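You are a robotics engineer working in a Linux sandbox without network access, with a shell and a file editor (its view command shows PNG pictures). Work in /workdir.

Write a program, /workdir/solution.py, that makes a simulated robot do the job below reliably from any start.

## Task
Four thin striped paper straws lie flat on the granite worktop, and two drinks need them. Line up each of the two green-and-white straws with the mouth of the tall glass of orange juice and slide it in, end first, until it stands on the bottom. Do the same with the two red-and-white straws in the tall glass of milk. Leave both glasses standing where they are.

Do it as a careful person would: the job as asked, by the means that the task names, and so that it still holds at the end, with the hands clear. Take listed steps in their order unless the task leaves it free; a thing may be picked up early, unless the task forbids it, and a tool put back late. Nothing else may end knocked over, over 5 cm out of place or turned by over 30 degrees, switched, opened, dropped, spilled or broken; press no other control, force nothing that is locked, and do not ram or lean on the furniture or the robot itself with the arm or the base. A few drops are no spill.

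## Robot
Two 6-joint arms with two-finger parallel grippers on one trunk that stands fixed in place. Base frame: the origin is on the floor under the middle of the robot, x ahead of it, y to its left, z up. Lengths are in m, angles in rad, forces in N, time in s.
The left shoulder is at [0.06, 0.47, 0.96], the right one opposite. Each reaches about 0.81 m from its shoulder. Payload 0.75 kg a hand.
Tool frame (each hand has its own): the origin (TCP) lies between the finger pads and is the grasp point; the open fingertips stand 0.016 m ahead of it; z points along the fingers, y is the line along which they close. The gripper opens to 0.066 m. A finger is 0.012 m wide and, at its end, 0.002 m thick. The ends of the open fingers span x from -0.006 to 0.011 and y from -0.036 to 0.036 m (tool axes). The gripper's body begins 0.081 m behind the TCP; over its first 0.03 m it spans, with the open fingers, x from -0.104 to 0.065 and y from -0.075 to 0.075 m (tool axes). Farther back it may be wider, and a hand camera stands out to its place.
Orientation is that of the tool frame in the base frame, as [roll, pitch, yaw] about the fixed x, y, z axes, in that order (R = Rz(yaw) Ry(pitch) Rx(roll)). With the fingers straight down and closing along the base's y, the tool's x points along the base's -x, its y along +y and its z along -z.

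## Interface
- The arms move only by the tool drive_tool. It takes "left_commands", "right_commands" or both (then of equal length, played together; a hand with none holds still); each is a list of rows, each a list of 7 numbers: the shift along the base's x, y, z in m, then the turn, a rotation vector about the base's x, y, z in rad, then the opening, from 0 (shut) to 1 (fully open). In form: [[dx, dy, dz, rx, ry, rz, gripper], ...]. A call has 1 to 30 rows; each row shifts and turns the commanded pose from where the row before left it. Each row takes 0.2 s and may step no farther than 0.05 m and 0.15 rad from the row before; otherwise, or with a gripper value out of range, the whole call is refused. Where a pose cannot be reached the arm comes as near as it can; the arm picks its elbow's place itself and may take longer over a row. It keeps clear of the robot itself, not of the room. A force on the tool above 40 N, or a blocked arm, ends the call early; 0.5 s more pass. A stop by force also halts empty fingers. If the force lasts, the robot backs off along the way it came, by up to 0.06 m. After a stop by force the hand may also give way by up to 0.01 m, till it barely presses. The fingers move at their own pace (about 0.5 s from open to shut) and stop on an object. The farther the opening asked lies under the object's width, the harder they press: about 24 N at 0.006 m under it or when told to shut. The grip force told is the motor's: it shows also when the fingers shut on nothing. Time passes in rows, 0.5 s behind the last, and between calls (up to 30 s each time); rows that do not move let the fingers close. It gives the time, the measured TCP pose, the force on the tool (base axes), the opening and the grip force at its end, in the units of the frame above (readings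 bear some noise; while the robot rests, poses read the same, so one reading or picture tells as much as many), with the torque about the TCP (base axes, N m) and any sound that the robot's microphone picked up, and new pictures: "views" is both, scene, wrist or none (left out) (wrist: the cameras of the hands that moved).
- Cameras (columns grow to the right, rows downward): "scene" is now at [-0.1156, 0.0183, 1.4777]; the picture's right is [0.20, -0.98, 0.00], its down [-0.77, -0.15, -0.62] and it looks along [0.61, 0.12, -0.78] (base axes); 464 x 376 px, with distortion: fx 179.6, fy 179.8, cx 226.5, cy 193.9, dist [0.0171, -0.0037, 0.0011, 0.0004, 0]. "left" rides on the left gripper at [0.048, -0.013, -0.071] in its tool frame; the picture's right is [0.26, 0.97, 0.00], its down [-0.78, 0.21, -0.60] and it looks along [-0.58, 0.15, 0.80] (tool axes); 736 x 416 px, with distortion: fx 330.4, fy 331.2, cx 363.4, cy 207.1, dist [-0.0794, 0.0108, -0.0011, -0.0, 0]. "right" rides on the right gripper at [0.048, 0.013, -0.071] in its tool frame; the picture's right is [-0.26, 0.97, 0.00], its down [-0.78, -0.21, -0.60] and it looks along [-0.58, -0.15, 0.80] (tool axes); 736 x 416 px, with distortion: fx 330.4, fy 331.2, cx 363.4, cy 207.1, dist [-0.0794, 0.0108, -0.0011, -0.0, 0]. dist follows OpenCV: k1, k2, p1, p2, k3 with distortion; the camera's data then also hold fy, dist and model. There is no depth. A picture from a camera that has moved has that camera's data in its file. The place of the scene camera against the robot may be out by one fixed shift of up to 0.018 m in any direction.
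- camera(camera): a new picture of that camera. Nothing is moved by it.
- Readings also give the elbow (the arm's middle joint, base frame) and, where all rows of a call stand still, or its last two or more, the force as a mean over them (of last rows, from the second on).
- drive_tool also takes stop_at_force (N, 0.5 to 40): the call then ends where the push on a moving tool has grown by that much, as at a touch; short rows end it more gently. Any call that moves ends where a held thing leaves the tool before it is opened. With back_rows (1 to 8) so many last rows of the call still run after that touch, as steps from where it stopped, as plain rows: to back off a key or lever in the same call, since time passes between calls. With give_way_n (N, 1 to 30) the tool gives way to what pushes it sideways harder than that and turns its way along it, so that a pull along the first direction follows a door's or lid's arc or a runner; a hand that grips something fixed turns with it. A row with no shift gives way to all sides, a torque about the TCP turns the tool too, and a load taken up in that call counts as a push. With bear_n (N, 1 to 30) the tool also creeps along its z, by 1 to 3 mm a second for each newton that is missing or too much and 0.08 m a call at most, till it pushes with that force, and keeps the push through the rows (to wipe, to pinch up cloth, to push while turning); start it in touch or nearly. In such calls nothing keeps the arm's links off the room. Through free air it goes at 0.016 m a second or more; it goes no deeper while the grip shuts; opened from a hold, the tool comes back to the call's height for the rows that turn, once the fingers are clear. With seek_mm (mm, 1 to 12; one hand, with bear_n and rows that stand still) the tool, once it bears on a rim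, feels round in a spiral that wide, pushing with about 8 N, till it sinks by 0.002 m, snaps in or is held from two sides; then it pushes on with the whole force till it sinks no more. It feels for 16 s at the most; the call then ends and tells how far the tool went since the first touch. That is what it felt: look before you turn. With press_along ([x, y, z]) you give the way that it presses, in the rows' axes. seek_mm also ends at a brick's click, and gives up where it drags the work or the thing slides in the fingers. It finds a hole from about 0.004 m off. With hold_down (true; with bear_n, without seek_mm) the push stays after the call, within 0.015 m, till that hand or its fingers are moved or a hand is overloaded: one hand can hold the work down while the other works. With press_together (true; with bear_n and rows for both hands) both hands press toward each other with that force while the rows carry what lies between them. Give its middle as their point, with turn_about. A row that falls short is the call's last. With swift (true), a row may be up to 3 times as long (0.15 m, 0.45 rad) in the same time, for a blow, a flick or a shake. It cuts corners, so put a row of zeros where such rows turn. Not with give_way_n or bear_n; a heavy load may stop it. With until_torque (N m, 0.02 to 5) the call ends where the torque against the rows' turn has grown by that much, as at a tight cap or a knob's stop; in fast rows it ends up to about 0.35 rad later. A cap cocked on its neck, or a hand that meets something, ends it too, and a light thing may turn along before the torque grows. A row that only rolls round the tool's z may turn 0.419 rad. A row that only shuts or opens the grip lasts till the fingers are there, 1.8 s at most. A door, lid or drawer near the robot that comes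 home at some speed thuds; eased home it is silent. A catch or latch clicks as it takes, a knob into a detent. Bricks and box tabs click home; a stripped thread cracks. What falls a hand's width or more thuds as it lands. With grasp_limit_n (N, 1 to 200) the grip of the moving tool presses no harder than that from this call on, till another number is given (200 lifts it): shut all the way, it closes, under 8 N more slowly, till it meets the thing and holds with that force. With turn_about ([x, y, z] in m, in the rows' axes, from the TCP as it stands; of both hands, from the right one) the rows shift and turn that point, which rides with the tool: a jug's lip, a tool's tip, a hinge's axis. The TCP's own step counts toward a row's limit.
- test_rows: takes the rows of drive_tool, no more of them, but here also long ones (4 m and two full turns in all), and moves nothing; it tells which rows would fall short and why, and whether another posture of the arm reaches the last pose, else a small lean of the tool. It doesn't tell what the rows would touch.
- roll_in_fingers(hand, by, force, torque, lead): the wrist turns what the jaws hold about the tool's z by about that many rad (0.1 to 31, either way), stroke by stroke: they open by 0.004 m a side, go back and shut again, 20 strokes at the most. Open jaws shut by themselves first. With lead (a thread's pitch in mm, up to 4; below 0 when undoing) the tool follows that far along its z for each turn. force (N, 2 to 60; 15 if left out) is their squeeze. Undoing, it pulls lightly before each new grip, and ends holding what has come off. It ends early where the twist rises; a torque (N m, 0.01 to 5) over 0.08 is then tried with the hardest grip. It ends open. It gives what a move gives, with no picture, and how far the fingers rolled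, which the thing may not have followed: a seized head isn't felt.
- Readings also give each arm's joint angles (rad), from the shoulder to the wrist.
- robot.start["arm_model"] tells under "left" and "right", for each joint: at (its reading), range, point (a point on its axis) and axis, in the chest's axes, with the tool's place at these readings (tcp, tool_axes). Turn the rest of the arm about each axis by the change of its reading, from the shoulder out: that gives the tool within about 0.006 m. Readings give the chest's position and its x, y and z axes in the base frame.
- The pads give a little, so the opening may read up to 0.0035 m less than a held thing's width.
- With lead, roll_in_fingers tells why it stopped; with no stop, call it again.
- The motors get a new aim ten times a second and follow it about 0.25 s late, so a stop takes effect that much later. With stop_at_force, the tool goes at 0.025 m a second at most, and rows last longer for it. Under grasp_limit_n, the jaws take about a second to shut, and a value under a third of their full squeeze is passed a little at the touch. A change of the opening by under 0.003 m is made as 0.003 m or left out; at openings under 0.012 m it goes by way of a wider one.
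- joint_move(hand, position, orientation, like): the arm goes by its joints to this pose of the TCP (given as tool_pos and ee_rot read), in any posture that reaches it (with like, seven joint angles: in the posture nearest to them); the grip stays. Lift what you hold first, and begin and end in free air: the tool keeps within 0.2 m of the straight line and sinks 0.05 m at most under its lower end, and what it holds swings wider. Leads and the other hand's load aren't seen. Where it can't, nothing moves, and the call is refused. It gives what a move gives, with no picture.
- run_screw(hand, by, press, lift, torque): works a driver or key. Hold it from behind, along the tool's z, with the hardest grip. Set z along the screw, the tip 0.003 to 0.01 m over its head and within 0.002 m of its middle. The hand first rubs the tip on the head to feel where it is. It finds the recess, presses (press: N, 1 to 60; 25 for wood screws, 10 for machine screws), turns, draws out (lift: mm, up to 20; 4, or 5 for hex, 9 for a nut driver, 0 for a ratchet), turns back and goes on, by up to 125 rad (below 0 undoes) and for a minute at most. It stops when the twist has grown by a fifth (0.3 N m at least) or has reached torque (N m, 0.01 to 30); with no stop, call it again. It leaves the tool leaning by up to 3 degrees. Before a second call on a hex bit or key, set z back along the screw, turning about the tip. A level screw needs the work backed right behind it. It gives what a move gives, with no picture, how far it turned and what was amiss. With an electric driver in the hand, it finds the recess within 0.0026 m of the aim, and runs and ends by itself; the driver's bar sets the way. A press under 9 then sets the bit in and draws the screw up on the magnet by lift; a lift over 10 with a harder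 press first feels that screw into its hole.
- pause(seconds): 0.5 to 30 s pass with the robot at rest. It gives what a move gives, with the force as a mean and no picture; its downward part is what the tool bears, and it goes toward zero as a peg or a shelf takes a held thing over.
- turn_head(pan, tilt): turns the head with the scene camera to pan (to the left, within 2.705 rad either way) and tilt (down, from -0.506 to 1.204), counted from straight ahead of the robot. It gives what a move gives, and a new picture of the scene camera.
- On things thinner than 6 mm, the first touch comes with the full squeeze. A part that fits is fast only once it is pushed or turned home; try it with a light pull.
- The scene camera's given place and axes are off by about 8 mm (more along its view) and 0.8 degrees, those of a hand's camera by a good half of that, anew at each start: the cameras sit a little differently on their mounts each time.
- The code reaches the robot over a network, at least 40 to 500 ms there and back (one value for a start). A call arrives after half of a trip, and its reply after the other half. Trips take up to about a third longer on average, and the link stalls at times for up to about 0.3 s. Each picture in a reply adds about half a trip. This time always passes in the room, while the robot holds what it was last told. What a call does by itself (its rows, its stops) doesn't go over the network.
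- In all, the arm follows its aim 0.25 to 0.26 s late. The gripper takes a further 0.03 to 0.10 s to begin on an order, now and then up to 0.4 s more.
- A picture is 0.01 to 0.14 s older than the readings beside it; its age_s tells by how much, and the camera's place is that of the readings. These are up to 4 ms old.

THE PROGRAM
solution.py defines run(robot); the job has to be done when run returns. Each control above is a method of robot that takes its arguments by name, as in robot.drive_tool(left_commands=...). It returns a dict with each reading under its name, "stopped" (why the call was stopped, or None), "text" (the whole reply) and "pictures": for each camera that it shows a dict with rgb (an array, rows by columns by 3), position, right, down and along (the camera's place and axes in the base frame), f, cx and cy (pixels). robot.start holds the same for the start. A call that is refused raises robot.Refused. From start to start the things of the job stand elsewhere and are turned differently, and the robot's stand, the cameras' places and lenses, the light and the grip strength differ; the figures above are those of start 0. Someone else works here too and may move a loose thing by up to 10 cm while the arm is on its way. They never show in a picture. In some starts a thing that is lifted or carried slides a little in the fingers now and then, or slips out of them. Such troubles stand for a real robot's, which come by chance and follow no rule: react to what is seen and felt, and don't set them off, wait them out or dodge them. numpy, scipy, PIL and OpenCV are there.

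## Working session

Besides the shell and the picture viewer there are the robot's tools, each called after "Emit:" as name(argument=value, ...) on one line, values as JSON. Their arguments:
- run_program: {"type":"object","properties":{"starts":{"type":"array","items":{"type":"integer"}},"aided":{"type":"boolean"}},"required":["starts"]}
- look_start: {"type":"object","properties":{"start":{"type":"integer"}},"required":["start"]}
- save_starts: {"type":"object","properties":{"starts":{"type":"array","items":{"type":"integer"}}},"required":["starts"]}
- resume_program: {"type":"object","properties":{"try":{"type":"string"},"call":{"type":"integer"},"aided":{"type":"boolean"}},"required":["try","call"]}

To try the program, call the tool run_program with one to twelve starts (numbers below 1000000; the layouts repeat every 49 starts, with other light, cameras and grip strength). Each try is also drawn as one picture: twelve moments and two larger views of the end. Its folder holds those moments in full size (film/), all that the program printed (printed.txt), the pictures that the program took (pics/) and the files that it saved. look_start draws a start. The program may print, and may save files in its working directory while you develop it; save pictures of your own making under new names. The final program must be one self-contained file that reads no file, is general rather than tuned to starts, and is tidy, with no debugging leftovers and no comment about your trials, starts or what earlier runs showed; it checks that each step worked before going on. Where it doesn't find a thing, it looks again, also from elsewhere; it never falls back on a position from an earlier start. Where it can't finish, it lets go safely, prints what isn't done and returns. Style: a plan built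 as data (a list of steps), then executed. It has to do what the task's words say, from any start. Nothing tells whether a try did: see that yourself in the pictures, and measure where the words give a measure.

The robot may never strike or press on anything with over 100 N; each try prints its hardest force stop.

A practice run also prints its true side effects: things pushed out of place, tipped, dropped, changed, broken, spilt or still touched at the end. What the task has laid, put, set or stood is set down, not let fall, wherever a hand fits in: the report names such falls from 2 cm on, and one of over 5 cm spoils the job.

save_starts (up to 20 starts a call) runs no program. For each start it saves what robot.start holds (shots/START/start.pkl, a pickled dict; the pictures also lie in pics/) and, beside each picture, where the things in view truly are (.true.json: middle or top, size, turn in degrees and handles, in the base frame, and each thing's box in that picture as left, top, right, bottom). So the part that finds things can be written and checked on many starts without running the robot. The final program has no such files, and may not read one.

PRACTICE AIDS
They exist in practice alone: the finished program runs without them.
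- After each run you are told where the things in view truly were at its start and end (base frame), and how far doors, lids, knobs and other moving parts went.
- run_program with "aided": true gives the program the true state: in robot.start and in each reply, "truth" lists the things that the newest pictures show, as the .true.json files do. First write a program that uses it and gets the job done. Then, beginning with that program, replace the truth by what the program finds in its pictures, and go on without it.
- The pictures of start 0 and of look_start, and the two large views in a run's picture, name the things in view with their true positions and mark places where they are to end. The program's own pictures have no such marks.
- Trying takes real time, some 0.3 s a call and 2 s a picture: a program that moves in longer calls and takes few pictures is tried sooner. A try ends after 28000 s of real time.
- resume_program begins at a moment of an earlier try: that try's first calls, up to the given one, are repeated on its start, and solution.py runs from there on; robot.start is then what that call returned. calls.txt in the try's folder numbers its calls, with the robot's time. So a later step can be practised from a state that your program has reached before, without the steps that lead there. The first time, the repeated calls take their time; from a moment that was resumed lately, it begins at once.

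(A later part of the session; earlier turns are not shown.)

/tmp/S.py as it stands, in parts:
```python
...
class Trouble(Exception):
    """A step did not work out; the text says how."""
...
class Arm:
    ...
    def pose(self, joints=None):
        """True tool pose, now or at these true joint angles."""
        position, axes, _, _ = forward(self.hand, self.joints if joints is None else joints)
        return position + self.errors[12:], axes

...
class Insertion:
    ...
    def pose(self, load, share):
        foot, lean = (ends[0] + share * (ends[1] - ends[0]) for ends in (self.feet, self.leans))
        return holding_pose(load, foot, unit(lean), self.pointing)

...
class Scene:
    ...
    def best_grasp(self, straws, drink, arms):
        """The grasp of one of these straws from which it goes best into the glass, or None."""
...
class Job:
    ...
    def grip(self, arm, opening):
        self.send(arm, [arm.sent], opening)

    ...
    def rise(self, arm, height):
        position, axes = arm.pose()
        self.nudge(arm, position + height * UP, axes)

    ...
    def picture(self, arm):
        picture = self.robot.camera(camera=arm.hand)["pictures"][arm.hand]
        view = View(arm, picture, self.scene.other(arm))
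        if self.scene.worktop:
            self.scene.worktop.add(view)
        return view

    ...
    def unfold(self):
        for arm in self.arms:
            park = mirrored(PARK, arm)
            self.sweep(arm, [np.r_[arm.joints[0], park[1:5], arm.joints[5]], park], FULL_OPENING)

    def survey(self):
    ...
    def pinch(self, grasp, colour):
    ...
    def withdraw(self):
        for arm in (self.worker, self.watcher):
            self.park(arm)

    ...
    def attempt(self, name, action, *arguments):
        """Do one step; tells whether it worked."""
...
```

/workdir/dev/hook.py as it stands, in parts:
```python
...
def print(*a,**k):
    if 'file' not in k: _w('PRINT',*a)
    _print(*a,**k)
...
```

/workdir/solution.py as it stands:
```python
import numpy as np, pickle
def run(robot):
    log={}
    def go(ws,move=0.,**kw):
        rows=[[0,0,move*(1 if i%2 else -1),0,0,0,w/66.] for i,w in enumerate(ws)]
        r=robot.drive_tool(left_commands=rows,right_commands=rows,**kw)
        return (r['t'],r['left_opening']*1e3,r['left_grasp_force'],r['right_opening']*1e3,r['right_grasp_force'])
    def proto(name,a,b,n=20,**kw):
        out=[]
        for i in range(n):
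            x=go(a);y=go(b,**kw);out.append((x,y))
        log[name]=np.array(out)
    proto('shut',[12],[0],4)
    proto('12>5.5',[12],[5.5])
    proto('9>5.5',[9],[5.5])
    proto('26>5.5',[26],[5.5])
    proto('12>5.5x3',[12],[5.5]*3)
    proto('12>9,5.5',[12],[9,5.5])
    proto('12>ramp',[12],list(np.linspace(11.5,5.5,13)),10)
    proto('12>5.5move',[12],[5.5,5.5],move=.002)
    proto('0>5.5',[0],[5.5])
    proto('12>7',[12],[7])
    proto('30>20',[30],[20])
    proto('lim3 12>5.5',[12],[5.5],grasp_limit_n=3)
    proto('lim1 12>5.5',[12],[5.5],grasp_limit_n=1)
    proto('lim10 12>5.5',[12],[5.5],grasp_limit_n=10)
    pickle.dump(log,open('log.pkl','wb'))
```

```bash
cd /workdir && cat > dev/t31.py <<'EOF'
import pickle,sys,numpy as np,glob
log=pickle.load(open('/workdir/runs/025_start8/log.pkl','rb'))
for k,v in log.items():
    for h,c in (('L',1),('R',3)):
        print('%-14s'%k,h,' '.join('%.1f>%.1f'%(a,b) for a,b in v[:,:,c]))
EOF
python dev/t31.py
```

```text
shut           L 11.8>0.0 12.0>0.0 12.0>0.0 12.0>0.0
shut           R 11.8>0.0 12.0>0.0 12.0>0.0 12.0>0.0
12>5.5         L 12.0>6.1 12.0>6.1 12.0>6.1 12.0>6.1 12.0>6.1 12.0>6.1 12.0>6.1 12.0>6.1 12.0>6.1 12.0>6.1 12.0>6.1 12.0>6.1 12.0>6.1 12.0>6.1 12.0>6.1 12.0>6.1 12.0>6.1 12.0>6.1 12.0>6.1 12.0>6.1
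12>5.5         R 12.0>6.1 12.0>6.1 12.0>6.1 12.0>6.1 12.0>6.1 12.0>6.1 12.0>6.1 12.0>6.1 12.0>6.1 12.0>6.1 12.0>6.1 12.0>6.1 12.0>6.1 12.0>6.1 12.0>6.1 12.0>6.1 12.0>6.1 12.0>6.1 12.0>6.1 12.0>6.1
9>5.5          L 8.0>5.8 9.3>4.6 9.4>6.4 9.0>5.8 9.4>5.1 8.2>5.6 9.1>6.2 8.6>5.1 8.3>4.8 9.6>5.1 8.3>4.5 9.0>6.1 8.0>5.9 9.8>5.9 9.8>5.4 8.8>5.0 9.8>5.6 9.3>5.0 9.8>5.4 8.6>5.4
9>5.5          R 8.0>5.8 9.3>4.6 9.3>6.2 8.6>5.4 8.6>5.4 9.0>5.8 9.6>5.1 8.2>6.1 8.2>6.2 8.6>5.3 8.6>5.1 8.3>4.6 9.1>6.1 8.3>6.4 8.8>5.8 9.3>6.6 9.0>5.8 9.6>5.0 8.2>6.1 8.0>6.1
26>5.5         L 26.4>4.8 25.8>5.8 25.8>5.3 26.2>4.6 25.6>5.1 26.2>6.6 26.6>5.0 25.9>5.9 25.9>5.8 25.8>5.4 26.4>5.0 25.9>5.8 25.8>5.4 26.4>4.8 25.8>5.6 25.6>5.1 26.2>6.4 26.4>4.8 25.8>5.8 25.8>5.3
26>5.5         R 26.1>6.1 26.1>6.2 26.2>6.4 26.4>4.8 25.8>5.6 25.6>5.1 26.2>6.6 26.6>5.0 25.9>5.9 25.9>5.8 25.8>5.6 25.6>5.1 26.1>6.2 26.2>4.6 25.6>5.1 26.2>6.4 26.4>4.8 25.8>5.4 25.4>5.1 26.1>6.2
12>5.5x3       L 12.3>4.6 11.5>5.1 12.2>6.6 12.5>5.0 12.0>5.9 11.8>5.8 11.8>5.6 11.5>5.1 12.2>6.4 12.5>5.0 11.8>5.8 11.7>5.4 12.5>5.0 11.8>5.8 11.8>5.4 12.5>5.0 12.0>6.1 12.0>6.1 12.0>6.1 12.0>6.1
12>5.5x3       R 12.2>6.4 12.5>4.8 11.8>5.6 11.5>5.1 12.2>6.2 12.2>4.5 12.5>5.0 12.0>6.1 12.0>5.9 11.8>5.8 11.8>5.6 11.5>5.1 12.2>6.4 12.5>5.0 11.8>5.8 11.7>5.4 12.5>5.0 11.8>5.8 11.8>5.8 11.7>5.4
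12>9,5.5       L 12.0>6.1 12.0>6.2 12.2>5.1 12.2>6.2 12.2>5.0 11.8>5.0 12.0>6.2 12.3>5.1 12.2>6.1 12.2>6.4 12.5>5.9 11.8>5.8 11.7>5.0 12.0>6.2 12.2>5.1 12.2>4.8 11.8>5.4 12.5>5.4 12.5>5.1 12.2>4.5
12>9,5.5       R 12.5>5.4 12.5>5.8 11.7>5.1 12.2>4.5 12.5>5.0 12.0>5.8 11.8>5.3 12.3>5.0 12.0>5.8 11.8>5.8 11.8>5.8 11.8>5.8 11.7>6.1 12.0>5.6 11.5>5.3 12.3>5.6 11.5>5.6 11.5>5.1 12.2>5.4 12.5>5.4
12>ramp        L 12.5>5.4 11.5>6.1 12.0>6.6 11.5>6.1 12.2>6.9 11.8>5.0 12.0>6.1 12.2>6.1 12.2>6.4 12.5>6.1
12>ramp        R 12.5>6.2 12.2>5.0 12.0>7.4 12.3>7.0 12.0>6.4 12.5>5.8 11.7>5.0 11.8>6.2 12.2>6.6 12.5>5.6
12>5.5move     L 12.0>6.1 12.2>6.1 12.2>6.2 12.2>6.6 12.5>5.0 11.8>5.9 11.8>5.8 11.8>5.6 11.5>5.1 12.2>6.2 12.3>4.6 11.5>5.3 12.3>4.6 11.5>5.1 12.2>6.2 12.2>6.6 12.5>5.0 11.8>5.8 11.8>5.6 11.5>5.1
12>5.5move     R 11.5>5.1 12.2>6.2 12.3>4.6 11.7>5.4 12.5>4.8 11.8>5.4 11.5>5.1 12.2>6.2 12.2>6.2 12.3>4.6 11.7>5.3 12.3>4.6 11.5>5.3 12.3>4.6 11.5>5.1 12.2>6.2 12.2>6.4 12.5>4.8 11.8>5.6 11.5>5.1
0>5.5          L 0.0>6.1 0.0>6.1 0.0>6.1 0.0>6.1 0.0>6.1 0.0>6.1 0.0>6.1 0.0>6.1 0.0>6.1 0.0>6.1 0.0>6.1 0.0>6.1 0.0>6.1 0.0>6.1 0.0>6.1 0.0>6.1 0.0>6.1 0.0>6.1 0.0>6.1 0.0>6.1
0>5.5          R 0.0>6.1 0.0>6.1 0.0>6.1 0.0>6.1 0.0>6.1 0.0>6.1 0.0>6.1 0.0>6.1 0.0>6.1 0.0>6.1 0.0>6.1 0.0>6.1 0.0>6.1 0.0>6.1 0.0>6.1 0.0>6.1 0.0>6.1 0.0>6.1 0.0>6.1 0.0>6.1
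12>7           L 12.0>6.1 12.0>6.1 12.0>6.1 12.0>6.1 12.0>6.1 12.0>6.1 12.0>6.1 12.0>6.1 12.0>6.1 12.0>6.1 12.0>6.1 12.0>6.1 12.0>6.1 12.0>6.1 12.0>6.1 12.0>6.1 12.0>6.1 12.0>6.1 12.0>6.1 12.0>6.1
12>7           R 12.0>6.1 12.0>6.1 12.0>6.1 12.0>6.1 12.0>6.1 12.0>6.1 12.0>6.1 12.0>6.1 12.0>6.1 12.0>6.1 12.0>6.1 12.0>6.1 12.0>6.1 12.0>6.1 12.0>6.1 12.0>6.1 12.0>6.1 12.0>6.1 12.0>6.1 12.0>6.1
30>20          L 30.1>20.0 30.1>20.0 30.1>20.0 30.1>20.0 30.1>20.0 30.1>20.0 30.1>20.0 30.1>20.0 30.1>20.0 30.1>20.0 30.1>20.0 30.1>20.0 30.1>20.0 30.1>20.0 30.1>20.0 30.1>20.0 30.1>20.0 30.1>20.0 30.1>20.0 30.1>20.0
30>20          R 30.1>20.0 30.1>20.0 30.1>20.0 30.1>20.0 30.1>20.0 30.1>20.0 30.1>20.0 30.1>20.0 30.1>20.0 30.1>20.0 30.1>20.0 30.1>20.0 30.1>20.0 30.1>20.0 30.1>20.0 30.1>20.0 30.1>20.0 30.1>20.0 30.1>20.0 30.1>20.0
lim3 12>5.5    L 12.0>6.1 12.0>6.1 12.2>5.0 12.0>6.1 12.2>4.8 11.8>4.6 11.7>6.1 12.0>6.1 12.0>6.2 12.2>4.8 11.8>6.1 12.0>6.1 12.0>4.5 12.5>6.1 12.0>5.9 11.8>5.0 12.0>5.0 12.0>6.1 12.2>5.1 12.2>5.1
lim3 12>5.5    R 12.0>6.1 12.0>6.1 12.2>4.6 11.7>6.1 12.0>6.1 12.0>6.1 12.2>4.6 11.7>6.1 12.0>6.1 12.0>6.6 12.5>5.8 11.7>6.1 12.0>6.4 12.5>5.1 12.2>4.8 11.8>4.8 11.8>6.1 12.0>6.4 12.5>5.0 11.8>6.1
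lim1 12>5.5    L 12.2>5.0 11.8>6.1 12.0>6.1 12.0>6.1 12.2>5.1 12.2>5.6 11.5>6.1 12.0>6.1 12.0>6.1 12.2>5.3 12.3>4.8 11.8>6.1 12.0>6.2 12.2>5.4 11.5>6.1 12.0>6.2 12.2>5.4 12.5>5.1 12.2>5.0 11.8>6.1
lim1 12>5.5    R 12.2>5.1 12.2>5.8 11.8>6.1 12.0>6.1 12.0>6.1 12.2>5.0 12.0>6.1 12.2>5.0 11.8>6.1 12.0>6.1 12.0>6.2 12.2>6.1 12.0>6.1 12.0>6.1 12.2>5.0 11.8>6.1 12.0>6.1 12.0>6.1 12.2>5.1 12.2>5.1
lim10 12>5.5   L 12.0>6.1 12.0>5.9 11.8>4.6 11.7>5.0 11.8>6.1 12.2>6.1 12.2>4.6 11.7>5.0 11.8>5.0 11.8>4.6 11.7>4.6 11.7>10.4 12.5>5.9 11.8>5.4 11.5>7.0 12.2>4.6 11.5>7.4 12.3>6.6 12.5>7.0 12.2>4.5
lim10 12>5.5   R 12.2>5.8 11.7>4.6 11.7>4.6 11.7>10.2 12.3>6.6 12.5>5.6 11.5>7.2 12.2>6.6 11.5>7.2 12.2>6.4 12.5>5.1 12.2>11.5 11.8>5.1 12.2>6.4 12.5>7.4 12.5>5.3 12.3>4.5 12.5>6.4 12.5>5.8 11.7>4.6
```

```bash
cd /workdir && cat > dev/closings.py <<'EOF'
import re,sys,glob
for f in sorted(glob.glob('/workdir/runs/%s_start%s/dev.txt'%(sys.argv[1],sys.argv[2] if len(sys.argv)>2 else '*'))):
    L=open(f).read().split('\n');print(f.split('/')[-2]);cnt=0
    for i,l in enumerate(L):
        if 'CLOSE_ON_STRAW' in l:
            cnt+=1
            if cnt>int(sys.argv[3] if len(sys.argv)>3 else 99): break
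            t=[x for x in L[i-4:i] if 'touch at' in x];out=[];z=None;last=None;end=''
            y=[re.search(r'op ([\d.]+)/([\d.]+)/([\d.]+)',m) for m in L[i-5:i]];y=[(float(r[2]),r[3]) for r in y if r];y=y[-1] if y else None
            for m in L[i+1:]:
                if 'PRINT' in m: end=m.split(':',1)[1][:40]
                if ' #' not in m and 'miss' not in m or 'PRINT' in m: break
                r=re.search(r'#(\d+) (\w) p \[(.*?)\].*F (\S+) op ([\d.]+)/([\d.]+)/([\d.]+)',m)
                if r and float(r[5])>=10: y=float(r[6]),r[7]
                if r and float(r[5])<10:
                    if z and float(r[3].split()[2])>float(z[2])+.003 and '^' not in out: out.append('^')
                    a=float(r[5]);pre=''
                    if y: pre='[%.1f%s>%.1f]'%(y[0],'' if float(y[1])<.5 else '/'+y[1],2*(y[0]+round((a+12)/2-y[0]))-12);y=None
                    out.append(('%s:'%r[5] if r[5]!=last else '')+pre+'%s/%s'%(r[6],r[7]));z=z or (r[1],r[2],r[3].split()[2],r[4]);last=r[5]
            if z: print('  ',' '.join(z),'T%.1f'%(1e3*float(t[-1].split()[-1])) if t else '',' '.join(out[:14]),end)
EOF
python dev/closings.py 024 '*' 5; python dev/closings.py 023 '*' 5
```

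```text
024_start1
   43 l 0.9125 3 T-2.9 5.6:[12.2/1.2>6.4]5.4/2.1 ^ 5.4/2.9 5.4/2.5 
   98 l 0.9151 0 T-0.9 5.6:[12.2>6.4]6.1/0.1 5.5:[11.9>5.8]6.1/0.9 5.4:[12.2>4.4]6.1/0.3 [12.2>4.4]6.5/0.3 [12.2>4.4]5.4/2.9 ^ 5.4/2.0 5.4/2.4 
024_start21
   45 r 0.917 5 T1.2 5.6:[11.6>5.2]5.9/2.6 ^ 5.4/0.2 5.4/0.0 5.4/0.0 5.4/0.4  the straw did not come up with the fing
   71 r 0.9169 5 T0.6 5.6:[12.2/1.2>6.4]7.0/1.4 5.5:[11.9/0.7>5.8]6.5/1.8 5.4:[11.6/1.2>5.2]5.9/1.7 ^ 5.4/0.1 5.4/0.7 5.4/0.1 
   126 l 0.9142 -3 T-0.8 5.6:[11.9>5.8]5.7/0.0 5.5:[11.6>5.2]5.4/1.7 ^ 5.4/1.7 5.4/1.8 
   179 r 0.9167 0 T0.4 5.6:[11.9>5.8]6.2/0.7 5.5:[11.9>5.8]5.7/0.0 5.4:[10.8>5.6]5.9/0.1 [11.6>5.2]5.4/0.0 [12.2>4.4]6.2/0.2 [11.9>5.8]6.2/0.3 [11.9>5.8]5.9/0.6 [11.9>5.8]5.7/0.0 5.3:[11.9>5.8]5.7/1.1 ^ 5.4/0.1 5.4/0.1 5.4/0.1 5.4/0.3  the straw did not come up with the fing
   218 r 0.9145 9 T-1.1 5.6:[12.7/0.5>5.4]5.9/2.6 ^ 5.4/0.7 5.4/1.3 
024_start22
   40 l 0.9159 6 T-0.1 5.6:[12.3>4.6]5.9/1.9 ^ 5.7/1.2 5.7/1.2 
   89 l 0.9146 4 T-1.5 5.6:[12.5/1.6>5.0]5.7/1.9 ^ 5.7/1.5 5.7/1.4 
   140 l 0.915 7 T-1.0 5.6:[11.8>5.6]5.9/0.9 5.5:[11.8>5.6]5.5/0.3 5.4:[11.2>6.4]5.3/1.2 ^ 5.3/1.6 5.3/1.5 
   193 r 0.9164 -0 T2.0 5.6:[11.4>4.8]5.3/0.9 5.5:[11.4>4.8]5.5/1.1 ^ 4.9/0.0 4.9/0.0 4.9/0.1 4.9/0.1  the straw did not come up with the fing
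   219 r 0.9161 3 T1.9 5.6:[11.6>5.2]5.7/1.0 ^ 5.7/1.3 5.7/1.8 
024_start28
   40 l 0.9161 0 T-0.2 5.6:[12.1>6.2]5.9/0.1 5.5:[12.1>6.2]5.9/0.1 5.4:[12.1>6.2]5.9/0.1 [12.1>6.2]5.9/0.2 [12.1>6.2]6.2/0.1 [12.1>6.2]6.2/0.0 [12.1>6.2]6.2/0.1 [12.1>6.2]5.5/2.2 ^ 5.5/2.2 5.5/2.4 
   106 l 0.9163 8 T1.2 5.6:[11.3>6.6]5.5/1.6 ^ 5.5/1.6 5.5/1.1 
   153 r 0.9149 7 T-1.0 5.6:[12.1>6.2]5.9/0.2 5.5:[11.7>5.4]5.5/0.2 5.4:[12.5>5.0]5.5/1.1 ^ 5.5/1.1 5.5/1.4 
   205 r 0.9181 4 T4.3 5.6:[12.1>6.2]5.5/0.0 5.5:[11.3>4.6]5.5/1.5 ^ 5.5/1.7 5.5/1.8 
024_start31
   40 l 0.9155 1 T-0.4 5.6:[11.5>5.0]5.9/1.6 ^ 5.9/0.5 5.9/1.1 5.6/0.9 
   95 l 0.9166 6 T1.5 5.6:[12.3/1.5>4.6]5.3/1.7 ^ 5.3/1.6 5.3/1.7 
   145 r 0.9149 10 T-1.0 5.6:[12.6/1.6>5.2]6.3/2.5 5.5:[11.2>6.4]5.6/4.5 
   170 r 0.915 3 T-1.3 5.6:[12.3>4.6]6.3/0.1 5.5:[12.3>4.6]4.6/0.4 5.4:[11.5>5.0]5.6/0.1 [12.3>4.6]4.6/0.4 [11.5>5.0]5.3/0.3 [12.3>4.6]6.3/0.3 [12.3>4.6]4.9/0.1 [11.9>5.8]5.6/0.2 5.3:[11.5>5.0]5.3/0.6 [11.9>5.8]6.6/1.3 [11.5>5.0]5.3/0.2 [12.3>4.6]4.6/0.3 [12.3>4.6]4.9/2.3 ^  the straw did not come up with the fing
   220 r 0.9149 2 T-1.2 5.6:[12.6/1.3>5.2]5.6/0.8 5.5:[11.5>5.0]5.6/0.3 5.4:[11.2>6.4]5.3/2.6 ^ 5.3/2.0 5.3/2.1 
024_start40
   40 l 0.9133 5 T-2.2 5.6:[12.2/1.1>6.4]6.3/0.1 5.5:[11.9>5.8]5.9/0.0 5.4:[11.6>5.2]5.6/0.5 [11.2>6.4]4.6/0.1 [11.2>6.4]6.3/0.0 [11.9>5.8]5.9/0.1 [11.6>5.2]5.3/1.2 ^ 5.0/0.0 5.0/0.0 5.0/0.0 5.0/0.0  the straw did not come up with the fing
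   73 l 0.9137 7 T-1.8 5.6:[12.2/1.5>6.4]6.6/1.5 5.5:[11.6>5.2]5.6/0.0 5.4:[12.2>4.4]5.3/2.6 ^ 5.3/2.6 5.3/1.9 
   127 l 0.9148 2 T-0.8 5.6:[11.9>5.8]5.9/0.1 5.5:[11.9>5.8]5.9/0.0 5.4:[12.2>4.4]6.3/0.8 [12.2>4.4]4.6/1.0 ^ 4.6/0.1 4.6/0.1 4.6/0.0 4.6/0.1  the straw did not come up with the fing
   156 l 0.9148 1 T0.8 5.6:[11.9>5.8]5.6/0.1 5.5:[11.2>6.4]6.3/0.0 5.4:[11.9>5.8]5.9/0.1 [11.6>5.2]5.6/0.6 [11.2>6.4]6.3/0.1 [12.2>4.4]5.9/0.1 [11.6>5.2]5.3/0.2 [11.9>5.8]5.9/0.0 5.3:[11.6>5.2]5.3/0.0 [11.9>5.8]5.6/0.1 [11.2>4.4]4.6/0.1 [11.2>4.4]4.3/0.5 [12.2>4.4]4.3/0.0 [11.9>5.8]5.9/0.1  the fingers missed the straw
   206 l 0.9147 1 T-0.8 5.6:[12.5>5.0]5.0/0.1 5.5:[11.9>5.8]5.9/0.1 5.4:[11.9>5.8]5.6/0.0 [11.6>5.2]5.3/0.2 [12.2>4.4]4.6/0.0 [12.5>5.0]5.0/0.2 [11.9>5.8]5.9/0.1 [11.9>5.8]5.6/0.1 5.3:[11.6>5.2]5.3/0.1 [12.2>4.4]4.6/0.0 [11.6>5.2]5.3/0.0 [12.2>4.4]4.6/0.1 [11.6>5.2]5.0/0.1 [12.2>4.4]6.3/0.0  the fingers missed the straw
024_start5
   43 l 0.9133 3 T-2.7 5.6:[11.9>5.8]6.1/1.3 5.5:[12.2/0.5>6.4]7.1/2.5 5.4:[11.6>5.2]5.4/0.6 [10.9>5.8]7.1/4.2 [12.6/0.5>5.2]5.4/1.3 ^ 5.4/1.3 5.4/1.4 
   102 l 0.9149 5 T-1.2 5.6:[11.6>5.2]5.4/2.6 ^ 5.4/2.5 5.4/2.0 
   150 r 0.9151 4 T-0.6 5.6:[12.2>6.4]6.5/0.1 5.5:[11.2>6.4]6.1/0.0 5.4:[11.2>6.4]6.1/0.1 [11.6>5.2]5.1/0.1 [11.6>5.2]5.1/0.1 [10.9>5.8]5.8/0.0 [10.9>5.8]5.4/0.1 [11.9>5.8]5.4/0.2 5.3:[11.6>5.2]4.8/0.0 [11.2>4.4]4.8/0.9 [11.2>4.4]6.1/0.1 [11.6>5.2]4.8/0.1 [10.9>5.8]5.4/0.1 [11.9>5.8]5.8/0.2 
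   232 r 0.9177 4 T1.3 5.6:[12.2/1.9>6.4]6.8/1.2 5.5:[11.6>5.2]5.4/2.0 ^ 5.4/1.4 5.4/1.4 
024_start8
   39 l 0.9169 1 T0.8 5.6:[11.8>5.6]5.8/1.2 ^ 5.8/1.0 5.8/0.6 
   99 l 0.9158 7 T0.1 5.6:[11.7>5.4]6.2/2.4 5.5:[11.8>5.6]5.4/0.0 5.4:[11.5>5.0]5.4/1.2 ^ 5.4/0.7 5.4/1.2 
   151 r 0.9163 3 T0.2 5.6:[12.2>6.4]6.4/0.1 5.5:[12.5>5.0]5.0/0.0 5.4:[11.8>5.6]5.6/0.0 [11.5>5.0]5.1/0.1 [12.2>4.4]6.4/0.7 [12.5>5.0]4.6/0.1 [11.7>5.4]5.4/0.2 [12.3>4.6]4.6/0.3 5.3:[11.5>5.0]5.1/0.1 [12.2>4.4]6.2/0.1 [12.2>4.4]4.5/0.6 [11.5>5.0]5.1/0.6 [12.2>4.4]6.4/0.6 [12.5/0.5>5.0]5.0/0.5  the fingers missed the straw
   203 r 0.9163 6 T0.3 5.6:[11.7/0.7>5.4]5.6/0.1 5.5:[11.7/0.9>5.4]6.2/2.2 5.4:[12.0>6.0]6.1/0.0 [11.8>5.6]6.1/0.5 [11.8>5.6]6.6/2.3 [11.4>4.8]5.1/1.1 ^ 4.8/0.0 4.8/0.0 4.8/0.1 4.8/0.1  the straw did not come up with the fing
   236 r 0.9164 0 T1.5 5.6:[12.0>6.0]6.1/0.4 5.5:[12.2>6.4]6.2/0.0 5.4:[12.0>6.0]6.1/0.1 [11.8>5.6]6.1/0.5 [11.7>5.4]5.8/0.9 [11.8>5.6]5.6/0.1 [11.0>6.0]6.4/1.0 [12.5>5.0]5.0/0.7 5.3:[11.5>5.0]5.3/0.7 [12.0>6.0]6.2/1.0 [12.2>4.4]4.6/0.8 [11.5>5.0]5.1/0.6 [11.7>5.4]5.6/0.2 [11.5/0.7>5.0]5.3/0.5  the fingers missed the straw
023_start0
023_start1
023_start18
023_start21
023_start22
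023_start27
023_start28
023_start31
023_start40
023_start44
023_start5
023_start8
```

```bash
cd /workdir && cat > dev/exp_dent.py <<'EOF'

_SER=[]
def _series(self,arm):
    out=[];bad=0
    for floor in (5.3,5.1,4.9,4.7,4.5,4.3,4.1,3.9):
        for i in range(9):
            y=arm.opening*1e3
            self.grip(arm,(floor+1)/1e3);x,f=arm.opening*1e3,arm.squeeze
            if f>.6 or x<5.6:
                self.grip(arm,(floor+1)/1e3);f=(f+arm.squeeze)/2
            out.append((floor,y,x,f))
            self.grip(arm,.013)
            if x<5.15 and f<.5: bad+=1
            if bad>1: break
        if bad>1: break
    p,R=arm.pose()
    _SER.append((arm.hand,self.load_colour,p,R,out));_pk.dump(_SER,open('ser.pkl','wb'))
    self.grip(arm,PINCH_OPENING);self.rise(arm,HOVER+.02);self.picture(arm)
    raise Trouble('series done')
Job.close_on_straw=_series
NEAR_OPENING=.013
def _run(robot):
    job=Job(robot);job.unfold()
    for a in job.arms:
        job.grip(a,0.);print('shut',a.hand,a.opening,a.squeeze);job.grip(a,FULL_OPENING)
    job.survey()
    for colour in DRINKS:
        for straw in list(job.scene.lying[colour]):
            try:
                job.withdraw()
                g=job.scene.best_grasp([straw],DRINKS[colour],job.arms)
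                if g: job.pinch(g,colour)
            except Trouble as t:
                print(colour,t)
                job.attempt('r','recover')
EOF
cat src/*.py dev/hook.py dev/exp_dent.py > solution.py && python -m py_compile solution.py
```

```text
(no output)
```

Emit:
run_program(starts=[40,8,5,31,21,28], aided=true)

```text
start 40: the program ran to its end; ended at 870 s after 787 calls; force stops 0; side effects: straws straw1 broken; straws straw7 broken; picture: runs/026_start40/film.png
truly, at the start (base frame, m): paper straw middle [0.385, 0.23, 0.903], turned 93.0 degrees; glass top [0.399, 0.064, 0.914], turned 34.0 degrees; paper straw middle [0.438, 0.23, 0.903], turned -84.0 degrees; paper straw middle [0.35, -0.207, 0.903], turned 7.0 degrees; glass top [0.548, -0.043, 0.914], turned -59.0 degrees; paper straw middle [0.564, -0.196, 0.903], turned 179.0 degrees; tall glass middle [0.399, 0.064, 0.975], turned 34.0 degrees; tall glass middle [0.548, -0.043, 0.975], turned -59.0 degrees; top island storage unit drawer middle [0.502, -0.12, 0.78], slid to 0.0 (shut 0.0, open 0.475); dial middle [0.61, -0.33, 0.948], turned to 0.0 degrees (shut 0.0, open 355.0)
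truly, at the end (base frame, m): paper straw middle [0.384, 0.23, 0.903], turned 92.0 degrees; glass top [0.399, 0.064, 0.914], turned 34.0 degrees; paper straw middle [0.439, 0.23, 0.903], turned -85.0 degrees; paper straw middle [0.349, -0.211, 0.903], turned 7.0 degrees; glass top [0.548, -0.043, 0.914], turned -59.0 degrees; paper straw middle [0.564, -0.197, 0.903], turned 179.0 degrees; tall glass middle [0.548, -0.043, 0.975], turned -59.0 degrees; dial middle [0.61, -0.33, 0.948], turned to 0.0 degrees (shut 0.0, open 355.0); kitchen timer middle [0.61, -0.33, 0.917], turned -80.0 degrees; top island storage unit drawer middle [0.502, -0.12, 0.78], slid to 0.0 (shut 0.0, open 0.475); tall glass middle [0.399, 0.064, 0.975], turned 34.0 degrees; kitchen scale middle [0.82, -0.28, 0.909], turned -94.0 degrees; second island storage unit drawer middle [0.502, -0.12, 0.636], slid to 0.0 (shut 0.0, open 0.475); vegetable peeler middle [0.757, 0.16, 0.943], turned -150.0 degrees; teaspoon middle [0.88, -0.04, 0.907], turned -10.0 degrees
truly, parts that move: top island storage unit drawer slides from 0 (shut) to 475 (open) mm: 0 at the start, 0 to 0 on the way, 0 at the end; dial turns from 0 (shut) to 355 (open) degrees: 0 at the start, 0 to 0 on the way, 0 at the end; kitchen scale tare button slides from 0 (shut) to 2 (open) mm: -0 at the start, -0 to -0 on the way, -0 at the end; second island storage unit drawer slides from 0 (shut) to 475 (open) mm: 0 at the start, 0 to 0 on the way, 0 at the end
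shut left 0.0 25.8
shut right 0.0 26.3
green series done
green the left arm stopped: stopped in row 1 (left hand): the held thing left the tool; the commanded pose is now the measured one
red series done
red the right arm stopped: stopped in row 1 (right hand): the held thing left the tool; the commanded pose is now the measured one

start 8: the program ran to its end; ended at 814 s after 746 calls; force stops 0; side effects: straws straw4 broken; picture: runs/026_start8/film.png
truly, at the start (base frame, m): paper straw middle [0.508, 0.178, 0.903], turned -98.0 degrees; glass top [0.619, 0.117, 0.914], turned -104.0 degrees; paper straw middle [0.402, 0.104, 0.903], turned -122.0 degrees; paper straw middle [0.537, -0.185, 0.903], turned 66.0 degrees; glass top [0.513, -0.029, 0.914], turned 175.0 degrees; paper straw middle [0.633, -0.127, 0.903], turned -76.0 degrees; tall glass middle [0.513, -0.029, 0.975], turned 175.0 degrees; tall glass middle [0.619, 0.117, 0.975], turned -104.0 degrees; top island storage unit drawer middle [0.502, -0.12, 0.78], slid to 0.0 (shut 0.0, open 0.475); dial middle [0.61, -0.33, 0.948], turned to 0.0 degrees (shut 0.0, open 355.0)
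truly, at the end (base frame, m): paper straw middle [0.509, 0.181, 0.903], turned -97.0 degrees; glass top [0.619, 0.117, 0.914], turned -104.0 degrees; paper straw middle [0.399, 0.099, 0.903], turned -123.0 degrees; paper straw middle [0.54, -0.186, 0.903], turned 66.0 degrees; glass top [0.513, -0.029, 0.914], turned 175.0 degrees; paper straw middle [0.632, -0.127, 0.902], turned -74.0 degrees; dial middle [0.61, -0.33, 0.948], turned to 0.0 degrees (shut 0.0, open 355.0); kitchen timer middle [0.61, -0.33, 0.917], turned -80.0 degrees; tall glass middle [0.513, -0.029, 0.975], turned 175.0 degrees; kitchen scale tare button middle [0.73, -0.329, 0.919], slid to -0.0 (shut 0.0, open 0.002); top island storage unit drawer middle [0.502, -0.12, 0.78], slid to 0.0 (shut 0.0, open 0.475); kitchen scale middle [0.82, -0.28, 0.909], turned -94.0 degrees; second island storage unit drawer middle [0.502, -0.12, 0.636], slid to 0.0 (shut 0.0, open 0.475); tall glass middle [0.619, 0.117, 0.975], turned -104.0 degrees
truly, parts that move: top island storage unit drawer slides from 0 (shut) to 475 (open) mm: 0 at the start, 0 to 0 on the way, 0 at the end; dial turns from 0 (shut) to 355 (open) degrees: 0 at the start, 0 to 0 on the way, 0 at the end; kitchen scale tare button slides from 0 (shut) to 2 (open) mm: -0 at the start, -0 to -0 on the way, -0 at the end; second island storage unit drawer slides from 0 (shut) to 475 (open) mm: 0 at the start, 0 to 0 on the way, 0 at the end; third island storage unit drawer slides from 0 (shut) to 475 (open) mm: 0 at the start, 0 to 0 on the way, 0 at the end
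shut left 0.0 26.1
shut right 0.0 26.1
green series done
green the left arm stopped: stopped in row 1 (left hand): the held thing left the tool; the commanded pose is now the measured one
red series done
red the right arm stopped: stopped in row 1 (right hand): the held thing left the tool; the commanded pose is now the measured one

start 5: the program ran to its end; ended at 826 s after 786 calls; force stops 0; side effects: straws straw4 broken; picture: runs/026_start5/film.png
truly, at the start (base frame, m): paper straw middle [0.511, 0.3, 0.903], turned 88.0 degrees; glass top [0.634, 0.137, 0.914], turned -105.0 degrees; paper straw middle [0.38, 0.285, 0.903], turned -152.0 degrees; paper straw middle [0.342, -0.131, 0.903], turned 14.0 degrees; glass top [0.582, -0.053, 0.914], turned -103.0 degrees; paper straw middle [0.387, -0.017, 0.903], turned -149.0 degrees; tall glass middle [0.582, -0.053, 0.975], turned -103.0 degrees; top island storage unit drawer middle [0.502, -0.02, 0.78], slid to 0.0 (shut 0.0, open 0.475); tall glass middle [0.634, 0.137, 0.975], turned -105.0 degrees; dial middle [0.61, -0.23, 0.948], turned to 0.0 degrees (shut 0.0, open 355.0); kitchen timer middle [0.61, -0.23, 0.917], turned -80.0 degrees
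truly, at the end (base frame, m): paper straw middle [0.511, 0.3, 0.903], turned 87.0 degrees; glass top [0.634, 0.137, 0.914], turned -105.0 degrees; paper straw middle [0.379, 0.285, 0.903], turned -153.0 degrees; paper straw middle [0.343, -0.135, 0.903], turned 13.0 degrees; paper straw middle [0.387, -0.018, 0.903], turned -150.0 degrees; tall glass middle [0.582, -0.053, 0.975], turned -103.0 degrees; top island storage unit drawer middle [0.502, -0.02, 0.78], slid to 0.0 (shut 0.0, open 0.475); tall glass middle [0.634, 0.137, 0.975], turned -105.0 degrees; second island storage unit drawer middle [0.502, -0.02, 0.636], slid to 0.0 (shut 0.0, open 0.475)
truly, parts that move: top island storage unit drawer slides from 0 (shut) to 475 (open) mm: 0 at the start, 0 to 0 on the way, 0 at the end; dial turns from 0 (shut) to 355 (open) degrees: 0 at the start, 0 to 0 on the way, 0 at the end; kitchen scale tare button slides from 0 (shut) to 2 (open) mm: -0 at the start, -0 to -0 on the way, -0 at the end; second island storage unit drawer slides from 0 (shut) to 475 (open) mm: 0 at the start, 0 to 0 on the way, 0 at the end; right island crockery cupboard door turns from 0 (shut) to 108 (open) degrees: 0 at the start, 0 to 0 on the way, 0 at the end
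shut left 0.0 26.0
shut right 0.0 25.9
green series done
green the left arm stopped: stopped in row 1 (left hand): the held thing left the tool; the commanded pose is now the measured one
red series done
red series done

start 31: the program ran to its end; ended at 790 s after 794 calls; force stops 0; side effects: straws straw4 broken; straws straw7 broken; picture: runs/026_start31/film.png
truly, at the start (base frame, m): paper straw middle [0.511, 0.231, 0.903], turned 114.0 degrees; glass top [0.675, 0.147, 0.914], turned 27.0 degrees; paper straw middle [0.515, 0.057, 0.903], turned 39.0 degrees; paper straw middle [0.46, -0.119, 0.903], turned -38.0 degrees; glass top [0.658, -0.026, 0.914], turned -91.0 degrees; paper straw middle [0.596, -0.235, 0.903], turned 11.0 degrees; tall glass middle [0.675, 0.147, 0.975], turned 27.0 degrees; tall glass middle [0.658, -0.026, 0.975], turned -91.0 degrees
truly, at the end (base frame, m): paper straw middle [0.51, 0.23, 0.903], turned 114.0 degrees; glass top [0.675, 0.147, 0.914], turned 27.0 degrees; paper straw middle [0.515, 0.054, 0.903], turned 39.0 degrees; paper straw middle [0.461, -0.117, 0.903], turned -39.0 degrees; glass top [0.658, -0.026, 0.914], turned -91.0 degrees; paper straw middle [0.596, -0.235, 0.903], turned 10.0 degrees; dial middle [0.71, -0.33, 0.948], turned to 0.0 degrees (shut 0.0, open 355.0); kitchen timer middle [0.71, -0.33, 0.917], turned -80.0 degrees; top island storage unit drawer middle [0.602, -0.12, 0.78], slid to 0.0 (shut 0.0, open 0.475); tall glass middle [0.658, -0.026, 0.975], turned -91.0 degrees; kitchen scale tare button middle [0.83, -0.329, 0.919], slid to -0.0 (shut 0.0, open 0.002); second island storage unit drawer middle [0.602, -0.12, 0.636], slid to 0.0 (shut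 0.0, open 0.475); kitchen scale middle [0.92, -0.28, 0.909], turned -94.0 degrees; tall glass middle [0.675, 0.147, 0.975], turned 27.0 degrees
truly, parts that move: dial turns from 0 (shut) to 355 (open) degrees: 0 at the start, 0 to 0 on the way, 0 at the end; top island storage unit drawer slides from 0 (shut) to 475 (open) mm: 0 at the start, 0 to 0 on the way, 0 at the end; second island storage unit drawer slides from 0 (shut) to 475 (open) mm: 0 at the start, 0 to 0 on the way, 0 at the end; right island crockery cupboard door turns from 0 (shut) to 108 (open) degrees: 0 at the start, 0 to 0 on the way, 0 at the end; kitchen scale tare button slides from 0 (shut) to 2 (open) mm: -0 at the start, -0 to -0 on the way, -0 at the end; third island storage unit drawer slides from 0 (shut) to 475 (open) mm: 0 at the start, 0 to 0 on the way, 0 at the end
shut left 0.0 23.5
shut right 0.0 24.8
green series done
green series done
red the right arm stopped: stopped in row 1 (right hand): the held thing left the tool; the commanded pose is now the measured one
red series done

start 21: the program ran to its end; ended at 648 s after 637 calls; force stops 0; side effects: straws straw4 broken; picture: runs/026_start21/film.png
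truly, at the start (base frame, m): paper straw middle [0.514, 0.031, 0.903], turned 4.0 degrees; glass top [0.636, -0.097, 0.914], turned -30.0 degrees; paper straw middle [0.325, 0.118, 0.903], turned 76.0 degrees; paper straw middle [0.347, -0.122, 0.903], turned 88.0 degrees; glass top [0.434, -0.08, 0.914], turned -132.0 degrees; paper straw middle [0.583, -0.308, 0.903], turned -170.0 degrees; tall glass middle [0.434, -0.08, 0.975], turned -132.0 degrees; tall glass middle [0.636, -0.097, 0.975], turned -30.0 degrees; top island storage unit drawer middle [0.502, -0.22, 0.78], slid to 0.0 (shut 0.0, open 0.475); dial middle [0.61, -0.43, 0.948], turned to 0.0 degrees (shut 0.0, open 355.0); kitchen timer middle [0.61, -0.43, 0.917], turned -80.0 degrees
truly, at the end (base frame, m): paper straw middle [0.514, 0.03, 0.903], turned 4.0 degrees; glass top [0.636, -0.097, 0.914], turned -30.0 degrees; paper straw middle [0.326, 0.118, 0.903], turned 75.0 degrees; paper straw middle [0.347, -0.121, 0.903], turned 87.0 degrees; glass top [0.434, -0.08, 0.914], turned -132.0 degrees; paper straw middle [0.583, -0.305, 0.903], turned -171.0 degrees; dial middle [0.61, -0.43, 0.948], turned to 0.0 degrees (shut 0.0, open 355.0); kitchen timer middle [0.61, -0.43, 0.917], turned -80.0 degrees; top island storage unit drawer middle [0.502, -0.22, 0.78], slid to 0.0 (shut 0.0, open 0.475); tall glass middle [0.434, -0.08, 0.975], turned -132.0 degrees; tall glass middle [0.636, -0.097, 0.975], turned -30.0 degrees; kitchen scale middle [0.82, -0.38, 0.909], turned -94.0 degrees; second island storage unit drawer middle [0.502, -0.22, 0.636], slid to 0.0 (shut 0.0, open 0.475)
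truly, parts that move: top island storage unit drawer slides from 0 (shut) to 475 (open) mm: 0 at the start, 0 to 0 on the way, 0 at the end; dial turns from 0 (shut) to 355 (open) degrees: 0 at the start, 0 to 0 on the way, 0 at the end; kitchen scale tare button slides from 0 (shut) to 2 (open) mm: -0 at the start, -0 to -0 on the way, -0 at the end; second island storage unit drawer slides from 0 (shut) to 475 (open) mm: 0 at the start, 0 to 0 on the way, 0 at the end; right island crockery cupboard door turns from 0 (shut) to 108 (open) degrees: 0 at the start, 0 to 0 on the way, 0 at the end; third island storage unit drawer slides from 0 (shut) to 475 (open) mm: 0 at the start, 0 to 0 on the way, 0 at the end
shut left 0.0 25.7
shut right 0.0 25.9
green the right arm stopped: stopped in row 1 (right hand): the held thing left the tool; the commanded pose is now the measured one
green series done
red the right arm stopped: stopped in row 1 (right hand): the held thing left the tool; the commanded pose is now the measured one
red series done

start 28: the program ran to its end; ended at 761 s after 716 calls; force stops 0; side effects: straws straw1 broken; picture: runs/026_start28/film.png
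truly, at the start (base frame, m): paper straw middle [0.489, 0.232, 0.903], turned -156.0 degrees; glass top [0.414, 0.089, 0.914], turned -156.0 degrees; paper straw middle [0.306, 0.191, 0.903], turned 111.0 degrees; paper straw middle [0.468, -0.005, 0.903], turned -2.0 degrees; glass top [0.616, -0.014, 0.914], turned 101.0 degrees; paper straw middle [0.478, -0.232, 0.903], turned -146.0 degrees; tall glass middle [0.414, 0.089, 0.975], turned -156.0 degrees; tall glass middle [0.616, -0.014, 0.975], turned 101.0 degrees; top island storage unit drawer middle [0.502, -0.12, 0.78], slid to 0.0 (shut 0.0, open 0.475); dial middle [0.61, -0.33, 0.948], turned to 0.0 degrees (shut 0.0, open 355.0); kitchen timer middle [0.61, -0.33, 0.917], turned -80.0 degrees
truly, at the end (base frame, m): paper straw middle [0.489, 0.231, 0.903], turned -156.0 degrees; glass top [0.414, 0.089, 0.914], turned -156.0 degrees; paper straw middle [0.303, 0.19, 0.903], turned 110.0 degrees; paper straw middle [0.469, -0.008, 0.903], turned -3.0 degrees; glass top [0.616, -0.014, 0.914], turned 101.0 degrees; paper straw middle [0.479, -0.233, 0.903], turned -146.0 degrees; tall glass middle [0.414, 0.089, 0.975], turned -156.0 degrees; tall glass middle [0.616, -0.014, 0.975], turned 101.0 degrees; top island storage unit drawer middle [0.502, -0.12, 0.78], slid to 0.0 (shut 0.0, open 0.475); second island storage unit drawer middle [0.502, -0.12, 0.636], slid to 0.0 (shut 0.0, open 0.475); dial middle [0.61, -0.33, 0.948], turned to 0.0 degrees (shut 0.0, open 355.0); kitchen timer middle [0.61, -0.33, 0.917], turned -80.0 degrees; vegetable peeler middle [0.757, 0.16, 0.943], turned -150.0 degrees
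truly, parts that move: top island storage unit drawer slides from 0 (shut) to 475 (open) mm: 0 at the start, 0 to 0 on the way, 0 at the end; dial turns from 0 (shut) to 355 (open) degrees: 0 at the start, 0 to 0 on the way, 0 at the end; kitchen scale tare button slides from 0 (shut) to 2 (open) mm: -0 at the start, -0 to -0 on the way, -0 at the end; right island crockery cupboard door turns from 0 (shut) to 108 (open) degrees: 0 at the start, 0 to 0 on the way, 0 at the end; second island storage unit drawer slides from 0 (shut) to 475 (open) mm: 0 at the start, 0 to 0 on the way, 0 at the end
shut left 0.0 19.2
shut right 0.0 20.4
green the left arm stopped: out of reach
green series done
red series done
red series done
```

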